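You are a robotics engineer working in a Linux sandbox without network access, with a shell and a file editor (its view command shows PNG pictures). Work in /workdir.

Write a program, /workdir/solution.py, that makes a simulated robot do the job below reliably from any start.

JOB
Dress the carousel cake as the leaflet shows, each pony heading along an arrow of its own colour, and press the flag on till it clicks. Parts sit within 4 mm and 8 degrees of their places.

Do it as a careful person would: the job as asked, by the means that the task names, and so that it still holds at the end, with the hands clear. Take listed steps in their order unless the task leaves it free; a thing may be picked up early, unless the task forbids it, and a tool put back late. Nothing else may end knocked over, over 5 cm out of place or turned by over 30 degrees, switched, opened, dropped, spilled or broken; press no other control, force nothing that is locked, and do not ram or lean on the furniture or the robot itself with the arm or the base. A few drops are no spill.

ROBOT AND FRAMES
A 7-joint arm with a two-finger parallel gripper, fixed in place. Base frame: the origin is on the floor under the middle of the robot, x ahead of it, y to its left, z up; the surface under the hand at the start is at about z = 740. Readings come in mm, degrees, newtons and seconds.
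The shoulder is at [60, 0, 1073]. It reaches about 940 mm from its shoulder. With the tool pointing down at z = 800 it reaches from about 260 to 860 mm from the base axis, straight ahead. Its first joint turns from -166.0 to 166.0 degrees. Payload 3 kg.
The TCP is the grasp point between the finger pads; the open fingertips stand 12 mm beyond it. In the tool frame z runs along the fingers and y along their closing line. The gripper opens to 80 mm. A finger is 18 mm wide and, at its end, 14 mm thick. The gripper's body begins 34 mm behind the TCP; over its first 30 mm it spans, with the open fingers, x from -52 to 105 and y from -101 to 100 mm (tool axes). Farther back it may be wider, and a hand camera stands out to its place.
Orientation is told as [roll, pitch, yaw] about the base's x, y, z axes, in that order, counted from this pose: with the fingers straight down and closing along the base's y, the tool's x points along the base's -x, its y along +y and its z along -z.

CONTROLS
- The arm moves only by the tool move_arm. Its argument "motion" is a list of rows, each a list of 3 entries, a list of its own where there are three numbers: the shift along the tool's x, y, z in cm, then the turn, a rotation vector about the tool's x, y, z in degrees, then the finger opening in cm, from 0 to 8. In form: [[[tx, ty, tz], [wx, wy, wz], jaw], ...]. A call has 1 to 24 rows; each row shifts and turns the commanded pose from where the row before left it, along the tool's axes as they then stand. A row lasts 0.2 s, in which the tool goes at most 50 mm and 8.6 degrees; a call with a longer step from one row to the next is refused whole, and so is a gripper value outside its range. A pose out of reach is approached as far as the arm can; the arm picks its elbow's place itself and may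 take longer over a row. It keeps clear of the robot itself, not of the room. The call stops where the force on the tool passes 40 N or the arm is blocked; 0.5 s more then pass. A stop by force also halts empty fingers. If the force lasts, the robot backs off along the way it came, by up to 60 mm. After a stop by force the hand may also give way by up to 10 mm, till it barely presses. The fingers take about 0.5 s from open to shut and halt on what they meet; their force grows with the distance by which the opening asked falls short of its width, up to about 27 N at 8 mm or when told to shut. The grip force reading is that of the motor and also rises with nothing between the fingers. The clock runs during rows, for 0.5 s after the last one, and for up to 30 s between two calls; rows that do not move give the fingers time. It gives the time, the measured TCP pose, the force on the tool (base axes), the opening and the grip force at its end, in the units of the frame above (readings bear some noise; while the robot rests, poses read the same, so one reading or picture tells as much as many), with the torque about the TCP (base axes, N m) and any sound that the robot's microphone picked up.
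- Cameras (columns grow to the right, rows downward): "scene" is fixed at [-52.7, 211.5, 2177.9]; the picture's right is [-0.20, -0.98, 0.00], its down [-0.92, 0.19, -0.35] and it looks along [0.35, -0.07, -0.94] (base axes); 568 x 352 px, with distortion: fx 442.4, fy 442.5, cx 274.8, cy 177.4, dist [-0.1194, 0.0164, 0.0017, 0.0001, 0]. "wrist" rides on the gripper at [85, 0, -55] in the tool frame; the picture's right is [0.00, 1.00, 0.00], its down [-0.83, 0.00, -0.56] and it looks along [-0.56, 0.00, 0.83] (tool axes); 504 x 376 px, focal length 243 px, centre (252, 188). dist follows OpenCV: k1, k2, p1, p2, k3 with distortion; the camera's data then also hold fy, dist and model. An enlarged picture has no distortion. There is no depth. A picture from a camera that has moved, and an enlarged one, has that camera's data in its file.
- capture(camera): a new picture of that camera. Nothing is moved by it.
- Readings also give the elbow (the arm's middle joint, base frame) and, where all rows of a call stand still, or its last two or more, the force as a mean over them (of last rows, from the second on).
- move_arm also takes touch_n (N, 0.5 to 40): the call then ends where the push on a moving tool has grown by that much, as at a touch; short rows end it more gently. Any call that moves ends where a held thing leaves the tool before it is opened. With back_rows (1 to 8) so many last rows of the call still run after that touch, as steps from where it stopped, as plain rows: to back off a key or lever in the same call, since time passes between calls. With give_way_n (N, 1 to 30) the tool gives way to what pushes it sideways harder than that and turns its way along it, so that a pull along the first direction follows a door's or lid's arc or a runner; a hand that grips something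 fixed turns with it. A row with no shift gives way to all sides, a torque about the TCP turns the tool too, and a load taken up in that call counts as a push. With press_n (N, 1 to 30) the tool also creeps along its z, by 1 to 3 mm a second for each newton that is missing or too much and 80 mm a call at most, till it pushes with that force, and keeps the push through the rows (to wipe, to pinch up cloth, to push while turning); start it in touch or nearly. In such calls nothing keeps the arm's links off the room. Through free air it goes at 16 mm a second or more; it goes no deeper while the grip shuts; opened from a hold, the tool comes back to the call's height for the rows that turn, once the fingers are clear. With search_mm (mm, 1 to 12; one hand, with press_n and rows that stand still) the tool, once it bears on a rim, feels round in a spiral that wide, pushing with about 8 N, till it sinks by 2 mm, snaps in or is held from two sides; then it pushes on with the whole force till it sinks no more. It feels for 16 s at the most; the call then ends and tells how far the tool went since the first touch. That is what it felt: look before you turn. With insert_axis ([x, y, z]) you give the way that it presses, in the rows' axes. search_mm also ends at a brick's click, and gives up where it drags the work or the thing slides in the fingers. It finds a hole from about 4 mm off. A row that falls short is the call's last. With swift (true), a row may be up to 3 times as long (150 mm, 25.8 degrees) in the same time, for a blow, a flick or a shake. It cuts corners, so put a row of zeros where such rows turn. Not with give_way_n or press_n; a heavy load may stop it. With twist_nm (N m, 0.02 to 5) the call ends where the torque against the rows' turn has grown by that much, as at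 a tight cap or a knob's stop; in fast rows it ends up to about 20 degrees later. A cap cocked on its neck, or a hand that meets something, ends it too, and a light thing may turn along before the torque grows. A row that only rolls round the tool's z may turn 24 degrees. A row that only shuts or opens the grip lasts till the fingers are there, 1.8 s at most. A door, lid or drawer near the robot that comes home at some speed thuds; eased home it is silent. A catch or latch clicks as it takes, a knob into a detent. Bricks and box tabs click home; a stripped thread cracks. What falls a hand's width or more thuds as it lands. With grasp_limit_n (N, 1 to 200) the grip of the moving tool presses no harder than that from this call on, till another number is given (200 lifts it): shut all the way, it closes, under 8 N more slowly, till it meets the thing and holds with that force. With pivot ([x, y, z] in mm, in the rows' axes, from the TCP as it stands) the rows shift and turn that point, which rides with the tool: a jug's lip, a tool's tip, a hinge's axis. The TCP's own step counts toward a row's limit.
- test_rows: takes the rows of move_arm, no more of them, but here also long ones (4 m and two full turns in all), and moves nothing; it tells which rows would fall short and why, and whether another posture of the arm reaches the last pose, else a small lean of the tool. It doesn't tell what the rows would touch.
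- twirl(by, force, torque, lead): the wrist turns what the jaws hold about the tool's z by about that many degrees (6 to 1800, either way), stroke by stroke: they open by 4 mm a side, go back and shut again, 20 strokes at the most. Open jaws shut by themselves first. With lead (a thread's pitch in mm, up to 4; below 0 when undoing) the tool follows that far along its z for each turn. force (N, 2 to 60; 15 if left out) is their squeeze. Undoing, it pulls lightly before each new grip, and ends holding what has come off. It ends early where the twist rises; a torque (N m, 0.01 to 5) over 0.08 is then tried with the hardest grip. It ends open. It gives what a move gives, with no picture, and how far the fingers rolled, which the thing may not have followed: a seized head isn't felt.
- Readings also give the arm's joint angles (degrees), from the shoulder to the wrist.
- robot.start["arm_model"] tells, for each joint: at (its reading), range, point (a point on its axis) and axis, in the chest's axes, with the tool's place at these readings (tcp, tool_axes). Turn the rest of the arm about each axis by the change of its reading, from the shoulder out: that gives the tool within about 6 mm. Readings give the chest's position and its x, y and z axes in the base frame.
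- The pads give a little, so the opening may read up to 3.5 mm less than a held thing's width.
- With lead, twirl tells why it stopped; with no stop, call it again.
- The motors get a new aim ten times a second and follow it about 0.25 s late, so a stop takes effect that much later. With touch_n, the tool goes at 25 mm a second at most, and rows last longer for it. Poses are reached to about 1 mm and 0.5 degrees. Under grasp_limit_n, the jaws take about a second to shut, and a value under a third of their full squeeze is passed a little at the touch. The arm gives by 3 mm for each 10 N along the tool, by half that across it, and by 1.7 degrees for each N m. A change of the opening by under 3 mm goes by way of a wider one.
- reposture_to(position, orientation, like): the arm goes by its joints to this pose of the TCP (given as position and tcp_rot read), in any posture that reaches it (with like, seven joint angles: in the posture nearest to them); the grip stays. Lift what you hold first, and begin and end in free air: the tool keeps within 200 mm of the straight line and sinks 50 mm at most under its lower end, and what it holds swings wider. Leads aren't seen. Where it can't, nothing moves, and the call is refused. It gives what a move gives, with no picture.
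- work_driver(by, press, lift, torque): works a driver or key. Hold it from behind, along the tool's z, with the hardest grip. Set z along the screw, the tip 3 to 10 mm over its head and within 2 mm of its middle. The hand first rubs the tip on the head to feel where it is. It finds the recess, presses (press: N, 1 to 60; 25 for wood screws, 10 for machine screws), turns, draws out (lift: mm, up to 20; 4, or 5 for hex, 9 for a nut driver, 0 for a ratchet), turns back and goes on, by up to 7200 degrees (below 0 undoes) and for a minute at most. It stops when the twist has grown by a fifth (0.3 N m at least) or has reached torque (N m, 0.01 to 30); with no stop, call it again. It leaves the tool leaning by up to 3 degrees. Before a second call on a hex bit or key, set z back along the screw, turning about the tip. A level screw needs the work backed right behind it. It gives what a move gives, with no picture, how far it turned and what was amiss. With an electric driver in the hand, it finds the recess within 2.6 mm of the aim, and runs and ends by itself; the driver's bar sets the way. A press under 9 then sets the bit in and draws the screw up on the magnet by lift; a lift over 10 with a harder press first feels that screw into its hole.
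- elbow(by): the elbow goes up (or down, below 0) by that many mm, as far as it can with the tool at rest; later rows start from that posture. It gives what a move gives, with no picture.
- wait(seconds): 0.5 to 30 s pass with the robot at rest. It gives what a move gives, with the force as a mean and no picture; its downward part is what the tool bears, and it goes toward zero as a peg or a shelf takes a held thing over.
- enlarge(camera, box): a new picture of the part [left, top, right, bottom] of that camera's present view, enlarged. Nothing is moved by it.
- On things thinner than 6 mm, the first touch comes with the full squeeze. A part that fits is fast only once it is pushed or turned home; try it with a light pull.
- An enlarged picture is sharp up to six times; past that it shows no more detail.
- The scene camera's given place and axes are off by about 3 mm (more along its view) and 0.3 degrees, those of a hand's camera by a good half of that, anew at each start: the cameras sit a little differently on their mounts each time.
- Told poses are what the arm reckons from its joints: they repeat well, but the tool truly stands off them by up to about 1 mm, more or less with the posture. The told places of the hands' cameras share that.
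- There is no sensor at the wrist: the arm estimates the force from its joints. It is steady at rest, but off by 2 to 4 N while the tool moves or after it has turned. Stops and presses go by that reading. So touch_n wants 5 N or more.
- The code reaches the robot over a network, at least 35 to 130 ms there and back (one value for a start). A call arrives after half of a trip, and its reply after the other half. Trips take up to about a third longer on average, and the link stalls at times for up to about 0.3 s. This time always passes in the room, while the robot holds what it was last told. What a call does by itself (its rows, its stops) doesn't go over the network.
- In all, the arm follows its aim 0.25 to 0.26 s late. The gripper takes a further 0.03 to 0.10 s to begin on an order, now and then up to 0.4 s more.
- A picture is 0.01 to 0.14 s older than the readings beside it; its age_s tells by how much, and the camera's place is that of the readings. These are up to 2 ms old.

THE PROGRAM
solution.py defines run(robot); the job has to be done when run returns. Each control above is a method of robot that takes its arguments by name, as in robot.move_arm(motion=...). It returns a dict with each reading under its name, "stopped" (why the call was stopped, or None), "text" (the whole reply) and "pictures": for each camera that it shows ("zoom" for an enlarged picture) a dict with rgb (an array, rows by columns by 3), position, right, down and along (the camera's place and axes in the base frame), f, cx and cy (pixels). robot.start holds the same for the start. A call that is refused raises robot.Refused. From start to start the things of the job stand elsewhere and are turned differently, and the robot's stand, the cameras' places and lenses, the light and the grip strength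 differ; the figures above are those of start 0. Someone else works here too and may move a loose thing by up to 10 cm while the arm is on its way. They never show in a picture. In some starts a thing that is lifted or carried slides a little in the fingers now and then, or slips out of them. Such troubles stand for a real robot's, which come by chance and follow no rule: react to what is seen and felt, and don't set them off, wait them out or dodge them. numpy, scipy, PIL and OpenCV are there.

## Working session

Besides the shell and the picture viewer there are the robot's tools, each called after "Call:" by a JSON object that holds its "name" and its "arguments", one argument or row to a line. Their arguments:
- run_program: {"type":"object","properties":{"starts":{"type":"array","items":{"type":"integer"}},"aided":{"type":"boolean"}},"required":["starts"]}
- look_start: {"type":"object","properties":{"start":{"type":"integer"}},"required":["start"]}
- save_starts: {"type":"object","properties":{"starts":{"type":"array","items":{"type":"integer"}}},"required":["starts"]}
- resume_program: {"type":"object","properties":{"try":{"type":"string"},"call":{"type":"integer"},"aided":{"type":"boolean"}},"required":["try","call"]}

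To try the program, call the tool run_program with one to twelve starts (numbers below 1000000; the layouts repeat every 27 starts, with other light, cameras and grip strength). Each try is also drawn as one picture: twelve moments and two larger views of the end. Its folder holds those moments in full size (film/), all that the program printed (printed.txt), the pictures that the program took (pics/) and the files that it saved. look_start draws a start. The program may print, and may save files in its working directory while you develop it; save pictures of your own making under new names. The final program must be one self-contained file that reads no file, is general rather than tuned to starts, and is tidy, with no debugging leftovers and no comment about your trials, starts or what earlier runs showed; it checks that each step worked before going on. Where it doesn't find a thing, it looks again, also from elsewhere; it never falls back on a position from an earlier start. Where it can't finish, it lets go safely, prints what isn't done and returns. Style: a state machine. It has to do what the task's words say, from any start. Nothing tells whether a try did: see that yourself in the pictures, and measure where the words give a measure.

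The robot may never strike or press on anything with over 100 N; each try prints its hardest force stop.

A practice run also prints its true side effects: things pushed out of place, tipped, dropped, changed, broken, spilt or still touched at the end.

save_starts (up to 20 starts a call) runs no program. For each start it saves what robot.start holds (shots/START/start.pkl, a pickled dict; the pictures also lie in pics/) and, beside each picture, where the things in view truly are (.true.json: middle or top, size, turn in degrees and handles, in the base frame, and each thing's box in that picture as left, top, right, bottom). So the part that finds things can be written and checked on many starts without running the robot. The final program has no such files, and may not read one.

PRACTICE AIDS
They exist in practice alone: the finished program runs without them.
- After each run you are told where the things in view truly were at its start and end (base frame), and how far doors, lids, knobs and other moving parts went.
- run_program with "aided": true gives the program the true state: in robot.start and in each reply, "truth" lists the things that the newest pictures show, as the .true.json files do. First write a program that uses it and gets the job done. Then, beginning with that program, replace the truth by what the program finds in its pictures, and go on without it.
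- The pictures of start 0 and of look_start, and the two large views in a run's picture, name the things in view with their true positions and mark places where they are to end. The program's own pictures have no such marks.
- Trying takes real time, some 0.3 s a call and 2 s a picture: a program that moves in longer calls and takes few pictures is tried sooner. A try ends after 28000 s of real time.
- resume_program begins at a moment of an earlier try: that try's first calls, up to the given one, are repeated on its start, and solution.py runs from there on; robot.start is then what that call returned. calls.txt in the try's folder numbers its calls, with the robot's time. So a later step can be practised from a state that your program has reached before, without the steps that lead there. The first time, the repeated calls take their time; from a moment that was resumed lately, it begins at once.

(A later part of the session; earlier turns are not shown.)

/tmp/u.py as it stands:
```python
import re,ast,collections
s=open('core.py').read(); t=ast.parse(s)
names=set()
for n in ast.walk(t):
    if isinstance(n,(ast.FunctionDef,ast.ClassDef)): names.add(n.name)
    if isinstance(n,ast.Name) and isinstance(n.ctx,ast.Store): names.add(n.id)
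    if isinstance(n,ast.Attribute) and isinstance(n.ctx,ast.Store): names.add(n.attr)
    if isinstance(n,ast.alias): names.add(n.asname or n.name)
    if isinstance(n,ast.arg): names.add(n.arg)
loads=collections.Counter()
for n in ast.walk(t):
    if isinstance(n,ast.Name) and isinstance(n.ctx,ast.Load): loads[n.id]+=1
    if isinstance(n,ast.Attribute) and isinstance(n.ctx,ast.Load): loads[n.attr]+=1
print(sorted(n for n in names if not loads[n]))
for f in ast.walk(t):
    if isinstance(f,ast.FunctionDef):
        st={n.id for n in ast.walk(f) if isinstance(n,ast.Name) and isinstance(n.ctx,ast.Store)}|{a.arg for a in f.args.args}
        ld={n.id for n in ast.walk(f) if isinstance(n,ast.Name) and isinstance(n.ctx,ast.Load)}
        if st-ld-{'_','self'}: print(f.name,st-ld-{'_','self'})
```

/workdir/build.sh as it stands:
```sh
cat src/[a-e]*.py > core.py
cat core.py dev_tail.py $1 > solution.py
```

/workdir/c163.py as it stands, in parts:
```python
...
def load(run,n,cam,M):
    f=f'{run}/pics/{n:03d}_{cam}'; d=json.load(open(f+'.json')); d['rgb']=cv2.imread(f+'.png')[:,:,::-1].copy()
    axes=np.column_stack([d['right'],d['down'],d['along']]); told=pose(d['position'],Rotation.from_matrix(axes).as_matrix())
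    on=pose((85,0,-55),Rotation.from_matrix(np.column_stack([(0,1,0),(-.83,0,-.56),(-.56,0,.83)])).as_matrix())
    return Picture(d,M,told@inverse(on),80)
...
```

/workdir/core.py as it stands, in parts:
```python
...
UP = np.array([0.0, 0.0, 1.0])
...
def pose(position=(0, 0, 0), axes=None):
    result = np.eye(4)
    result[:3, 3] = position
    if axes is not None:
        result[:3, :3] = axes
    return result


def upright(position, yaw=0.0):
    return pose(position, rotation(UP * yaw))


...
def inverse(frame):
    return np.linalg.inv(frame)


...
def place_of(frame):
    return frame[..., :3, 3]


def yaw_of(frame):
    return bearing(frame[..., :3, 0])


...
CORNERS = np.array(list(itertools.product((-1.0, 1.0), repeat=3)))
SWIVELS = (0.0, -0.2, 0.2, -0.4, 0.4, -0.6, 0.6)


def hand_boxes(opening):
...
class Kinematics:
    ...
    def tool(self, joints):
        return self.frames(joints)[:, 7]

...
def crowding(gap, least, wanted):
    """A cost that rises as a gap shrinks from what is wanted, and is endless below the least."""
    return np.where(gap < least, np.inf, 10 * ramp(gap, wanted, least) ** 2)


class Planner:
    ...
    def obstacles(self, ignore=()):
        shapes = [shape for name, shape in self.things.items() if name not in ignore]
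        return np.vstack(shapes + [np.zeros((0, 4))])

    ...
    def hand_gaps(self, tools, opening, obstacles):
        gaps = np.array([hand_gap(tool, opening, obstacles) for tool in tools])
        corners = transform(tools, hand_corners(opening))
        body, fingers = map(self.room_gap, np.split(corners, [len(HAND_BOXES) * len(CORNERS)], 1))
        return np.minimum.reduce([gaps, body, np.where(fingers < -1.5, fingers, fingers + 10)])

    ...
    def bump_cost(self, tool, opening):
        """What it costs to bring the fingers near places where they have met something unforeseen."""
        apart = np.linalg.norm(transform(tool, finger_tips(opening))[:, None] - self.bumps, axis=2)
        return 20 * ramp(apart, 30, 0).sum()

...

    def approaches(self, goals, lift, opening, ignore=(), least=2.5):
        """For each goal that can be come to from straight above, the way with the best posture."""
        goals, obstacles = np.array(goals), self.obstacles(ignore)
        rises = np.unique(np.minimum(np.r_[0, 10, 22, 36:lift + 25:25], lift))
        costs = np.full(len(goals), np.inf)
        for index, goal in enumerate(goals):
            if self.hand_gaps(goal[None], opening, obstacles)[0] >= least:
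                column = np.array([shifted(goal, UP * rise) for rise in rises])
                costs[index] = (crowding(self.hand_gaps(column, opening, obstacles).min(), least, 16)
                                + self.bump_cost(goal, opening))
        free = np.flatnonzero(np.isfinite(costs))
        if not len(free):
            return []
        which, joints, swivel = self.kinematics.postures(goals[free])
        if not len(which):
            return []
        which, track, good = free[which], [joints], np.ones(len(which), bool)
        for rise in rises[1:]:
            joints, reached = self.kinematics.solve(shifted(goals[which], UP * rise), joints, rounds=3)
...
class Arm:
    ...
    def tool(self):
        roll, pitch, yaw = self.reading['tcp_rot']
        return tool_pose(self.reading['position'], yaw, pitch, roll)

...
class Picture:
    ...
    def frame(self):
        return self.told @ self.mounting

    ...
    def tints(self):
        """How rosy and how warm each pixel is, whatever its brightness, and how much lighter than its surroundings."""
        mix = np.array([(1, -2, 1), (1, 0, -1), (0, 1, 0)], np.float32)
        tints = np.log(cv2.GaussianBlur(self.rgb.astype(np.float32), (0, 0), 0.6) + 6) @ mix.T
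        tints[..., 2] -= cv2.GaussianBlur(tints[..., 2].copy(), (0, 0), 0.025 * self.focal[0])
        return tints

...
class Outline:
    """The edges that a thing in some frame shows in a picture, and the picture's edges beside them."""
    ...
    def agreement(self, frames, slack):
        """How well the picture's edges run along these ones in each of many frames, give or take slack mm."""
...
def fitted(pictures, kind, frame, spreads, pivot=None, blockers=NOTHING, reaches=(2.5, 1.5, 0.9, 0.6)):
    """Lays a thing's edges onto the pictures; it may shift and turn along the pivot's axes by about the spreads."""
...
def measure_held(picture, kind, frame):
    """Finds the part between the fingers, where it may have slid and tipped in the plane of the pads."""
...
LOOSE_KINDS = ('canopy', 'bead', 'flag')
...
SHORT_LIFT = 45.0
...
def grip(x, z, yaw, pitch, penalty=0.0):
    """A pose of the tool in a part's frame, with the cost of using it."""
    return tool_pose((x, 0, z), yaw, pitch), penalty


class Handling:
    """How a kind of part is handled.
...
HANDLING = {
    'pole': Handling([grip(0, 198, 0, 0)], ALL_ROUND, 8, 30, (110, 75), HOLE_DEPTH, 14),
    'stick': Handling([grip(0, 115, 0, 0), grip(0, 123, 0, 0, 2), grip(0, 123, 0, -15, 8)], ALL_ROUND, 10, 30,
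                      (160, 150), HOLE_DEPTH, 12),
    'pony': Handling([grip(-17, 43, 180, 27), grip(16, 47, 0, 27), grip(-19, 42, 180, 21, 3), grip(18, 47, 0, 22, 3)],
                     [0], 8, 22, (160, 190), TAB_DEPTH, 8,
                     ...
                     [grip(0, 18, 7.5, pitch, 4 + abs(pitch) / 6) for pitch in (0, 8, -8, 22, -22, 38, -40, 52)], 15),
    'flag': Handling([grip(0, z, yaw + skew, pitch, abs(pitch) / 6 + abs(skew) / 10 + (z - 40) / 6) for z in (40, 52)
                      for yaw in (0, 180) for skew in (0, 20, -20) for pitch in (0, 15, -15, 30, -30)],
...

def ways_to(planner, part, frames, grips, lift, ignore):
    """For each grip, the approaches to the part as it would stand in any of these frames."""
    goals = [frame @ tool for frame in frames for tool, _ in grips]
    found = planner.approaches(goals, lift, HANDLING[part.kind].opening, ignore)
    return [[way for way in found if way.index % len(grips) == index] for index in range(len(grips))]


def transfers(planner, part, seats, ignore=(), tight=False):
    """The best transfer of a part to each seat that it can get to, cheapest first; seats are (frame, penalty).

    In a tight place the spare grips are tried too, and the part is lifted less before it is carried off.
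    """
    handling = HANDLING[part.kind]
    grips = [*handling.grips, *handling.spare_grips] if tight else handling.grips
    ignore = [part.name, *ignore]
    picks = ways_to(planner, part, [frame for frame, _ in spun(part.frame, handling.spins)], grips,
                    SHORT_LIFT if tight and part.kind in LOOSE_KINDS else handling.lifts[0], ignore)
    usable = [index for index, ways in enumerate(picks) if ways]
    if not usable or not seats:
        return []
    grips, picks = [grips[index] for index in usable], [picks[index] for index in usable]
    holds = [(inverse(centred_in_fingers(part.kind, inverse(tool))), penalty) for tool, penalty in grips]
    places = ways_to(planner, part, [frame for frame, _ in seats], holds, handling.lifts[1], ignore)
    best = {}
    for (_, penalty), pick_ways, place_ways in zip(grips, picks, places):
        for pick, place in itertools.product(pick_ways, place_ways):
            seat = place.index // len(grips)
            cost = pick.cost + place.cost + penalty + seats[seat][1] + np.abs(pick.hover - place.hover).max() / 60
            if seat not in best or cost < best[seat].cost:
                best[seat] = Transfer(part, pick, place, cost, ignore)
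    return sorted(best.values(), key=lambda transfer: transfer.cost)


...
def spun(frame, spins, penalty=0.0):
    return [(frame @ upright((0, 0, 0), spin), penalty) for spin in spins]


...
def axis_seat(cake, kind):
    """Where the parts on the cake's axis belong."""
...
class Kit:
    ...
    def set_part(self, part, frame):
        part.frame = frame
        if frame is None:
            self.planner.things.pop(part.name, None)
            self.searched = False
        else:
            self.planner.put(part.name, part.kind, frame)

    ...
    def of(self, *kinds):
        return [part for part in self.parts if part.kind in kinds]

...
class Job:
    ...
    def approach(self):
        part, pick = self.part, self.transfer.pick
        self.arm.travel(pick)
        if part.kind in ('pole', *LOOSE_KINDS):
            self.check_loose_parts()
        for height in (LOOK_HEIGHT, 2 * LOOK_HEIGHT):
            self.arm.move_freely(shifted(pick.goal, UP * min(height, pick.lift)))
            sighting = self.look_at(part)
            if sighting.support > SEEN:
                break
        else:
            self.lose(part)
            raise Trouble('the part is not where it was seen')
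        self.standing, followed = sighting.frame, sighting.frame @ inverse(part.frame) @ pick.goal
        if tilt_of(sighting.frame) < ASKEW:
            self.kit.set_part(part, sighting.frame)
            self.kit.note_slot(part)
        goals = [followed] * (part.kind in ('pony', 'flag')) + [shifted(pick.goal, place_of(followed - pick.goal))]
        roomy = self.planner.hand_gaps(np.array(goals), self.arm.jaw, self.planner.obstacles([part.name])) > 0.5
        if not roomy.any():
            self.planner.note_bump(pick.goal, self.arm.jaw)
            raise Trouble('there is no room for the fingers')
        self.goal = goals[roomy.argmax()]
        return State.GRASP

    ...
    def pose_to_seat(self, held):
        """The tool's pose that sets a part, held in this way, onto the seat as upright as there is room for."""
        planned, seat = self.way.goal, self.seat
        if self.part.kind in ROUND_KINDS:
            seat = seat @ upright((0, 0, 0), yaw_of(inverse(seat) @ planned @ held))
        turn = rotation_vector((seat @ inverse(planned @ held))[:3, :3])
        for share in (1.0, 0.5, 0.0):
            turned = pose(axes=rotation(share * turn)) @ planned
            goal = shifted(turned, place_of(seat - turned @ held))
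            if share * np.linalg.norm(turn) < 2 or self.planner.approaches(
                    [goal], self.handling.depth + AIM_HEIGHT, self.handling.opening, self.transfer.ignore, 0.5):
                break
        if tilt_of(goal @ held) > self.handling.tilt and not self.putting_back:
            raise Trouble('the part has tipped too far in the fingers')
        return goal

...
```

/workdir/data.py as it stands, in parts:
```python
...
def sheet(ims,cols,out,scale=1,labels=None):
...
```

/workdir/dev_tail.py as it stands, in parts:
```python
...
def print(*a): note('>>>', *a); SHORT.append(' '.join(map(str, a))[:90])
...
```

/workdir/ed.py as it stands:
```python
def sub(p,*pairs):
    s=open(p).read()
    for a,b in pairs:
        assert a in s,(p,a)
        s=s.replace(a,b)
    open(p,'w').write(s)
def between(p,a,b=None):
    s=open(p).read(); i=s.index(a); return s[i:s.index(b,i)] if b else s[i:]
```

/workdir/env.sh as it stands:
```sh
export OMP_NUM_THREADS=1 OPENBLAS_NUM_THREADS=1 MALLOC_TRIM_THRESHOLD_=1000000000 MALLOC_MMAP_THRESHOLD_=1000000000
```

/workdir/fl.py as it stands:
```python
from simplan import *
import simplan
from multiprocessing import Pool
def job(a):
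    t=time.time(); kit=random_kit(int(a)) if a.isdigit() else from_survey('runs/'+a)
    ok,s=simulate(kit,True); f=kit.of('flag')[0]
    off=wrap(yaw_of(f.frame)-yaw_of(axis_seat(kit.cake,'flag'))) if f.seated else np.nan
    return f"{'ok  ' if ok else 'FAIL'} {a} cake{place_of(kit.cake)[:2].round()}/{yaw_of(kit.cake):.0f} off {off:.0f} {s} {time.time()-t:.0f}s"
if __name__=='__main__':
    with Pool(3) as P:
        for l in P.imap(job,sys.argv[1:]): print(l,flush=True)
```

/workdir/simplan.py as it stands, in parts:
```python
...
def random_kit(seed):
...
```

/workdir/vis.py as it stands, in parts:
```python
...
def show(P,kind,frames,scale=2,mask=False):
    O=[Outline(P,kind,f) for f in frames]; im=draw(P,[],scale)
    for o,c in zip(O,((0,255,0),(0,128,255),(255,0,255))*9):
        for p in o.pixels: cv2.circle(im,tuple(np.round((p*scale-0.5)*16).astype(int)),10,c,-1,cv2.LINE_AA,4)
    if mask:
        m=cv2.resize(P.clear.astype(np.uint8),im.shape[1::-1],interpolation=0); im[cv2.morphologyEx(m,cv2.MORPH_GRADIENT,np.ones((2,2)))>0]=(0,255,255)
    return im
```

View /workdir/pics/s.png

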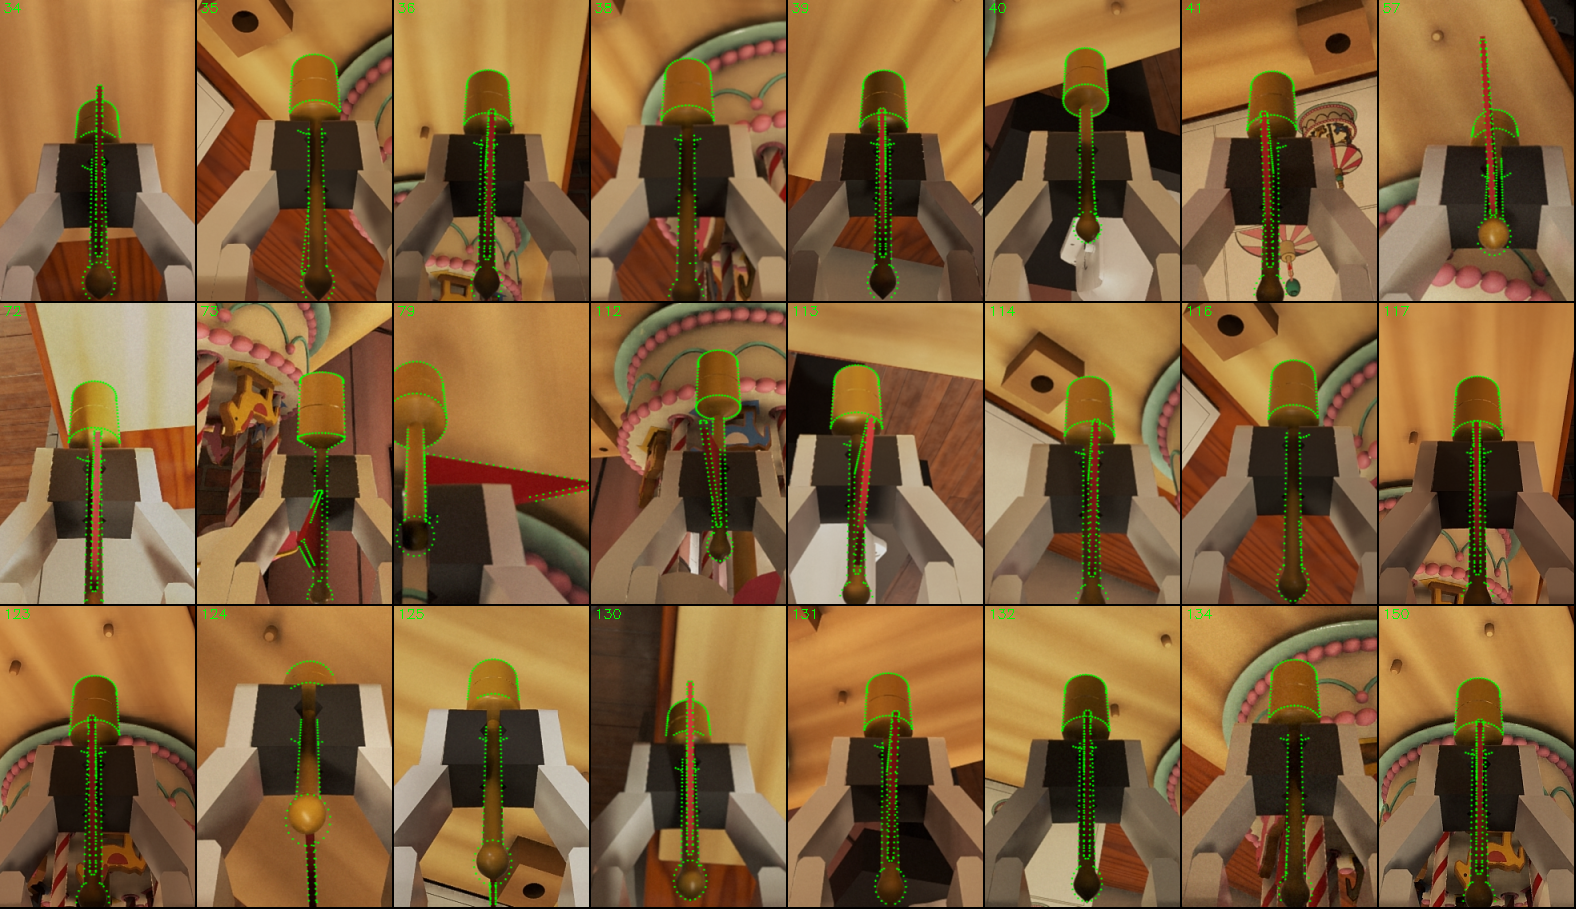

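```bash
cd /workdir; . ./env.sh; cat > f154.py <<'E'
from c163 import *
import vis
M=pose((-0.8,0.7,-1.1)); ims=[]
for n in (549,553):
    P=load('runs/032_start154',n,'zoom',M); P.opening=3.3
    y=P.tool[:3,1]; best=None
    for a in (0,180):
        f=upright(place_of(P.tool)-UP*40,np.degrees(np.arctan2(y[1],y[0]))-90+a)
        s=measure_held(P,'flag',f); d=inverse(f)@s.frame
        print(n,a,round(s.support,2),'yaw rel pads',round(yaw_of(d),1),'world yaw',round(yaw_of(s.frame),1),place_of(d).round(1))
E
python f154.py; time python fl.py $(ls runs/02[156]*/survey.pkl | cut -d/ -f2 | grep -v -e start45 -e start46 -e 021_start31 -e 025_start35) $(seq 300 323) 2>&1 | cut -c1-170 > /tmp/fl2.txt; grep -c "^ok" /tmp/fl2.txt; grep -v "^ok.* off -\?0 " /tmp/fl2.txt; grep -o "flag:[0-9]* [0-9]*s" /tmp/fl2.txt | cut -d' ' -f1 | cut -d: -f2 | sort -n | tr '\n' ' '; grep -c park-flag /tmp/fl2.txt
```

```text
549 0 0.54 yaw rel pads 1.1 world yaw 170.0 [-4.4 -0.   0.9]
549 180 0.54 yaw rel pads 0.1 world yaw -11.0 [ 2.2 -0.1  0.2]
553 0 0.54 yaw rel pads 2.9 world yaw 110.1 [-2.2 -0.4  0.1]
553 180 0.54 yaw rel pads -0.1 world yaw -72.9 [1.7 0.2 0.1]
55
FAIL 320 cake[382. 488.]/45 off nan bead[ 114 -129] flag[-129 -142]/108 | pole:0 canopy:1 NONE bead 9s
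1 1 1 1 1 1 2 2 2 2 3 3 3 3 3 4 4 4 4 4 5 5 5 5 5 6 6 6 6 6 6 6 7 7 7 7 7 7 7 8 8 8 8 8 8 8 9 9 10 10 10 11 12 12 12 11
real	4m25.306s
user	8m42.685s
sys	0m1.481s
```

```bash
cd /workdir; . ./env.sh; cat > f154.py <<'E'
from c163 import *
import vis
M=pose((-0.8,0.7,-1.1)); ims=[]
P=load('runs/032_start154',553,'zoom',M); P.opening=3.3
y=P.tool[:3,1]
f=upright(place_of(P.tool)-UP*40,np.degrees(np.arctan2(y[1],y[0]))+90)
s=measure_held(P,'flag',f)
for a in (0,-4,-8,-12):
    g=s.frame@upright((0,0,0),a); ims.append(vis.show(P,'flag',[g],2)[:,450:850])
    t=fitted([P],'flag',g,(0.5, 1, 0.4, 0.5, 0.15, 1),g@pose(UP*40),reaches=(0.9,0.6,0.4)); print(a,t.support,yaw_of(t.frame),Outline(P,'flag',s.frame).agreement(g[None],0.3),Outline(P,'flag',g).agreement(g[None],0.3),len(Outline(P,'flag',g).points))
print(P.tints[300,325],P.tints[100,100],P.tints[30,450],P.tints[120,305])
sheet(ims,4,'pics/s.png',1)
E
python f154.py; sed -n 1,110p src/d2_models.py
```

```text
0 0.5623233370790356 -72.9502419199249 [0.21089914] [0.21089914] 247
-4 0.45140740879909763 -77.23271830945627 [0.16989126] [0.19401493] 240
-8 0.4862002261549834 -81.09303261162043 [0.18506683] [0.22730381] 231
-12 0.5272228134911239 -84.96401659113637 [0.18084742] [0.22049972] 212
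[ 1.1709399   1.5595918  -0.07929802] [-0.07685709  0.46777487 -0.00330639] [-0.18324733  1.9495847  -0.30061316] [-0.6892259   1.6134079  -0.00852251]


# ----------------------------------------------------------------------------------------------
# What the things look like: the edges that each shows to an eye, in the thing's own frame
# ----------------------------------------------------------------------------------------------
def ring(radius, height, spacing=1.5):
    """Points on a level circle, with its direction at each."""
    points = circle(radius, height, int(6.3 * radius / spacing))
    return points, unit(np.cross(UP, points))


def joined(edges):
    return tuple(np.vstack(column) for column in zip(*edges))


class Marks:
    """Edges that lie on a surface."""

    def __init__(self, *edges):
        self.lines = joined(edges)

    def edges(self, eye):
        return self.lines

    def holds(self, points):
        return np.zeros(points.shape[:-1], bool)


class Turned:
    """A solid turned about z; the profile lists (radius, height) from the bottom up."""

    def __init__(self, profile, spacing=1.5):
        self.profile = np.array(profile, float)
        samples, directions = along_outline(self.profile, spacing, closed=False)
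        steep = directions[:, 1] > 0.05
        self.samples, self.normals = samples[steep], directions[steep, ::-1] * [1, -1]

    def edges(self, eye):
        (radius, height), (outward, upward) = self.samples.T, self.normals.T
        cosine = (radius - upward / outward * (eye[2] - height)) / max(np.hypot(*eye[:2]), 1e-6)
        edges = []
        for side in (-1, 1):
            level = heading(bearing(eye) + side * np.degrees(np.arccos(np.clip(cosine, -1, 1))))
            points = level * radius[:, None] + np.outer(height, UP)
            directions = unit(np.cross(level * outward[:, None] + np.outer(upward, UP), eye - points))
            edges.append((points[np.abs(cosine) < 1], directions[np.abs(cosine) < 1]))
        return joined(edges)

    def holds(self, points):
        radius = np.interp(points[..., 2], self.profile[:, 1], self.profile[:, 0], left=0, right=0)
        return np.hypot(points[..., 0], points[..., 1]) < radius - 0.3


class Ball:
    """A ball on the z axis, cut off above and below at a distance from its middle."""

    def __init__(self, radius, height, cut=np.inf):
        self.radius, self.middle, self.cut = radius, UP * height, cut
        self.rims = [ring(np.sqrt(radius ** 2 - cut ** 2), side * cut, 0.7) for side in (-1, 1) if cut < radius]

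    def edges(self, eye):
        sight = eye - self.middle
        sine = self.radius / np.linalg.norm(sight)
        across = unit(np.cross(sight, [0.01, 1, 0]))
        axes = np.array([across, np.cross(unit(sight), across), unit(sight)])
        points, directions = (rows @ axes for rows in ring(self.radius * np.sqrt(1 - sine ** 2), self.radius * sine, 1))
        whole = np.abs(points[:, 2]) < self.cut
        edges = [(points[whole] + self.middle, directions[whole])]
        for points, directions in self.rims:
            flat_faces_eye, ball_faces_eye = (points * (sight - points))[:, 2] > 0, points @ sight > self.radius ** 2
            outermost = flat_faces_eye != ball_faces_eye
            edges.append((points[outermost] + self.middle, directions[outermost]))
        return joined(edges)

    def holds(self, points):
        offsets = points - self.middle
        return (np.linalg.norm(offsets, axis=-1) < self.radius - 0.3) & (np.abs(offsets[..., 2]) < self.cut - 0.1)


class Plate:
    """An outline in the x-z plane, given a thickness along y."""

    def __init__(self, outline, thickness, spacing=1.5):
        self.outline, self.half = np.array(outline, float), thickness / 2
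        points, directions = along_outline(self.outline, spacing)
        self.faces = [(in_xz(points, y), in_xz(directions)) for y in (-self.half, self.half)]
        self.across = np.linspace(0.35 - self.half, self.half - 0.35, int(thickness / 0.55))
        self.sides = np.diff(self.outline @ [1, 1j], append=self.outline[0] @ [1, 1j])
        self.origin = self.outline.min(0) - 1
        mask = np.zeros(((self.outline.max(0) + 1 - self.origin) * 8).astype(int)[::-1], np.uint8)
        cv2.fillPoly(mask, [((self.outline - self.origin) * 8).astype(np.int32)], 1)
        self.mask = ndimage.binary_erosion(mask, iterations=2).T

    def edges(self, eye):
        facing = (((eye[::2] - self.outline) @ [1, 1j]) / self.sides).imag > 0
        sharp = np.abs(np.angle(self.sides / np.roll(self.sides, 1), deg=True)) > 25
        corners = self.outline[sharp | (facing != np.roll(facing, 1))]
        return joined(self.faces + [(in_xz(corners, y), np.tile([0, 1.0, 0], (len(corners), 1))) for y in self.across])

    def holds(self, points):
        cells = np.clip((points[..., ::2] - self.origin) * 8, 0, np.array(self.mask.shape) - 1).astype(int)
        return self.mask[cells[..., 0], cells[..., 1]] & (np.abs(points[..., 1]) < self.half - 0.1)


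def visible_edges(pieces, eye):
    """The edges of the pieces that none of them hides from the eye."""
    points, directions = joined([piece.edges(eye) for piece in pieces])
    ray = points[:, None] + unit(eye - points)[:, None] * (0.5 * np.arange(28) ** 1.6)[:, None]
    hidden = np.any([piece.holds(ray).any(1) for piece in pieces], 0)
    return points[~hidden], directions[~hidden]
```

View /workdir/pics/s.png

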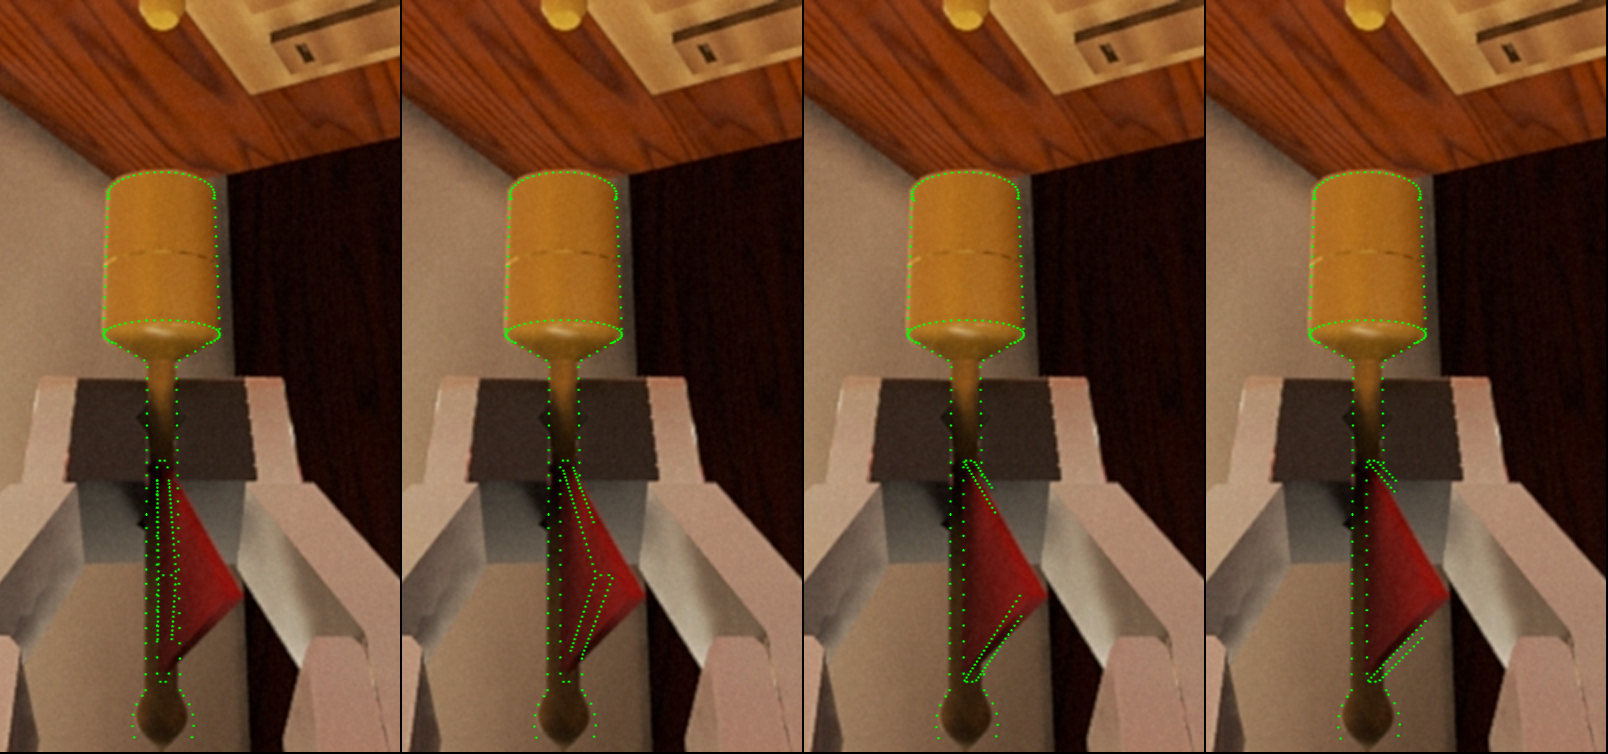

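```bash
cd /workdir; . ./env.sh; python - <<'E'
from ed import *
sub('src/e1_transfers.py',("Handling([grip(0, z, yaw + skew,","Handling([grip(2, z, yaw + skew,"))
E
sh build.sh; cp good_032.py solution.py
cat > hard.py <<'E'
from simplan import *
import core
from multiprocessing import Pool
def kit_for(seed):
    g=np.random.default_rng(seed+1000); kit=random_kit(seed); bead=kit.of('bead')[0]; flag=kit.of('flag')[0]
    while True:
        p=np.array([g.uniform(40,135),g.uniform(-230,-100),0.])
        if np.hypot(*p[:2])>148 and np.abs(p[:2]-(87,-182)).max()>38 and np.linalg.norm(p-place_of(inverse(kit.cake)@flag.frame))>44: break
    kit.set_part(bead,kit.cake@upright(p)); pole=kit.of('pole')[0]; kit.set_part(pole,axis_seat(kit.cake,'pole')); pole.seated=True
    return kit,bead,p
def job(seed):
    kit,bead,p=kit_for(seed); H=HANDLING['bead']; goals=[f@t for f,_ in spun(bead.frame,H.spins) for t,_ in [*H.grips,*H.spare_grips]]
    out=[]
    for op,least in ((42,2.5),(36,2.5),(42,0.6),(36,0.6)):
        out.append(len(kit.planner.approaches(goals,45,op,['bead'],least)))
        if out[0]>3: break
    return seed,p[:2].round(),out
if __name__=='__main__':
    with Pool(3) as P:
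        R=P.map(job,range(400,520))
    print(len(R),'cases');  [print(*r) for r in R if r[2][0]<=1]
E
time python hard.py
```

```text
120 cases
403 [ 103. -143.] [0, 0, 0, 0]
407 [  87. -126.] [1, 1, 7, 8]
411 [ 131. -117.] [1, 1, 1, 2]
430 [  41. -200.] [0, 1, 4, 6]
431 [ 117. -132.] [0, 0, 0, 0]
435 [  85. -143.] [0, 0, 8, 8]
446 [  44. -180.] [0, 0, 0, 0]
447 [ 109. -137.] [0, 0, 0, 0]
448 [  94. -122.] [1, 1, 5, 6]
449 [  98. -224.] [1, 1, 6, 5]
450 [ 101. -141.] [0, 0, 0, 0]
451 [ 112. -137.] [0, 0, 0, 0]
455 [  44. -166.] [0, 0, 0, 0]
457 [ 124. -118.] [1, 1, 3, 3]
459 [  88. -229.] [0, 0, 2, 2]
462 [ 130. -182.] [0, 0, 1, 1]
465 [  92. -129.] [1, 2, 2, 3]
472 [ 105. -122.] [1, 2, 4, 8]
476 [  94. -137.] [0, 0, 0, 0]
479 [ 134. -107.] [0, 0, 0, 0]
486 [ 132. -202.] [1, 2, 6, 7]
487 [ 112. -135.] [0, 0, 0, 0]
491 [  43. -207.] [0, 0, 3, 3]
492 [ 125. -163.] [0, 0, 0, 0]
497 [ 122. -114.] [1, 1, 4, 4]
499 [  97. -128.] [0, 2, 2, 3]
504 [ 130. -225.] [0, 0, 2, 4]
507 [ 103. -139.] [0, 0, 0, 0]
510 [  88. -126.] [1, 1, 5, 7]
512 [ 123. -110.] [0, 0, 3, 3]
514 [ 127. -109.] [0, 0, 1, 1]
517 [ 115. -116.] [1, 1, 5, 5]
real	1m9.832s
user	2m14.774s
sys	0m0.139s
```

```bash
cd /workdir; . ./env.sh; python - <<'E'
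from ed import *
sub('src/b_planning.py',
("SWIVELS = (0.0, -0.2, 0.2, -0.4, 0.4, -0.6, 0.6)\n","SWIVELS = (0.0, -0.2, 0.2, -0.4, 0.4, -0.6, 0.6)\nFAIR_GAP, LEAST_GAP = 2.5, 0.5\n"),
("ignore=(), least=2.5):","ignore=(), least=FAIR_GAP):"),
("""                costs[index] = (crowding(self.hand_gaps(column, opening, obstacles).min(), least, 16)
                                + self.bump_cost(goal, opening))
""","""                gap = self.hand_gaps(column, opening, obstacles).min()
                costs[index] = crowding(gap, least, 16) + 30 * (gap < FAIR_GAP) + self.bump_cost(goal, opening)
"""))
sub('src/e1_transfers.py',
("def ways_to(planner, part, frames, grips, lift, ignore):","def ways_to(planner, part, frames, grips, lift, ignore, least=FAIR_GAP):"),
("HANDLING[part.kind].opening, ignore)\n    return [[way","HANDLING[part.kind].opening, ignore, least)\n    return [[way"),
("    In a tight place the spare grips are tried too, and the part is lifted less before it is carried off.\n",
 "    In a tight place the spare grips are tried too, and a loose part is lifted less and reached through narrower gaps.\n"),
("""    picks = ways_to(planner, part, [frame for frame, _ in spun(part.frame, handling.spins)], grips,
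                    SHORT_LIFT if tight and part.kind in LOOSE_KINDS else handling.lifts[0], ignore)
""","""    lift, least = (SHORT_LIFT, LEAST_GAP) if tight and part.kind in LOOSE_KINDS else (handling.lifts[0], FAIR_GAP)
    picks = ways_to(planner, part, [frame for frame, _ in spun(part.frame, handling.spins)], grips, lift, ignore, least)
"""))
sub('src/e3_job.py',
("""        roomy = self.planner.hand_gaps(np.array(goals), self.arm.jaw, self.planner.obstacles([part.name])) > 0.5
""","""        roomy = self.planner.hand_gaps(np.array(goals), self.arm.jaw, self.planner.obstacles([part.name])) > LEAST_GAP
"""),("self.transfer.ignore, 0.5):","self.transfer.ignore, LEAST_GAP):"))
E
sh build.sh; cp good_032.py solution.py; awk 'length>120' core.py
timeout 560 python fl.py $(ls runs/02[156]*/survey.pkl | cut -d/ -f2 | grep -v -e start45 -e start46 -e 021_start31 -e 025_start35) $(seq 300 323) 2>&1 | cut -c1-170 > /tmp/fl3.txt; grep -c "^ok" /tmp/fl3.txt; grep -v "^ok.* off -\?0 " /tmp/fl3.txt; paste -d'#' <(sed 's/ cake.*|//; s/ [0-9]*s$//' /tmp/fl2.txt) <(sed 's/.*|//; s/ [0-9]*s$//' /tmp/fl3.txt) | awk -F'#' '{a=$1; sub(/^[a-zA-Z]+ +[^ ]+/,"",a); if (a!=$2) print}'
```

```text
56
ok   021_start30 park-flag:23 pole:1 canopy:2 bead:6 flag:8# park-flag:22 pole:1 canopy:2 bead:6 flag:8
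ok   021_start37 pole:0 canopy:1 bead:11 flag:7# pole:0 canopy:1 bead:11 flag:8
ok   021_start56 park-flag:12 pole:0 canopy:3 bead:5 flag:6# park-flag:12 pole:0 canopy:3 bead:5 flag:7
ok   025_start40 park-flag:12 pole:0 canopy:1 bead:4 flag:3# park-flag:12 pole:0 canopy:1 bead:4 flag:2
ok   025_start41 park-bead:16 pole:0 canopy:1 bead:1 flag:4# park-bead:14 pole:0 canopy:1 bead:1 flag:4
ok   025_start57 park-flag:25 pole:1 canopy:2 bead:6 flag:8# park-flag:23 pole:1 canopy:2 bead:6 flag:8
ok   302 park-flag:12 pole:0 canopy:1 bead:6 flag:3# park-flag:13 pole:0 canopy:1 bead:6 flag:3
ok   304 pole:0 canopy:1 bead:9 flag:10# pole:0 canopy:1 bead:9 flag:9
ok   306 pole:0 canopy:1 bead:7 flag:10# pole:0 canopy:1 bead:7 flag:9
ok   315 park-flag:14 pole:0 canopy:1 bead:6 flag:5# park-flag:15 pole:0 canopy:1 bead:6 flag:5
ok   316 park-bead:2 pole:0 canopy:1 bead:1 flag:5# park-bead:2 pole:0 canopy:1 bead:1 flag:6
FAIL 320 pole:0 canopy:1 NONE bead# park-bead:51 pole:0 canopy:1 bead:1 flag:5
ok   321 park-flag:17 pole:0 canopy:1 bead:8 flag:1# park-flag:16 pole:0 canopy:1 bead:8 flag:1
ok   322 pole:1 canopy:2 bead:7 flag:11# pole:1 canopy:2 bead:7 flag:10
```

```bash
cd /workdir; . ./env.sh; sh build.sh; cp core.py solution.py; python -c "import solution"; python /tmp/u.py 2>/dev/null | tail -3; md5sum solution.py
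```

```text
['_', '__init__', 'calibrate', 'carry', 'choose', 'find_cake', 'grasp', 'insert', 'put_back', 'recover', 'sight_tip', 'straighten', 'survey', 'verify', 'withdraw']
edges {'eye'}
4f1f9044fce3af755d38d345811b9623  solution.py
```

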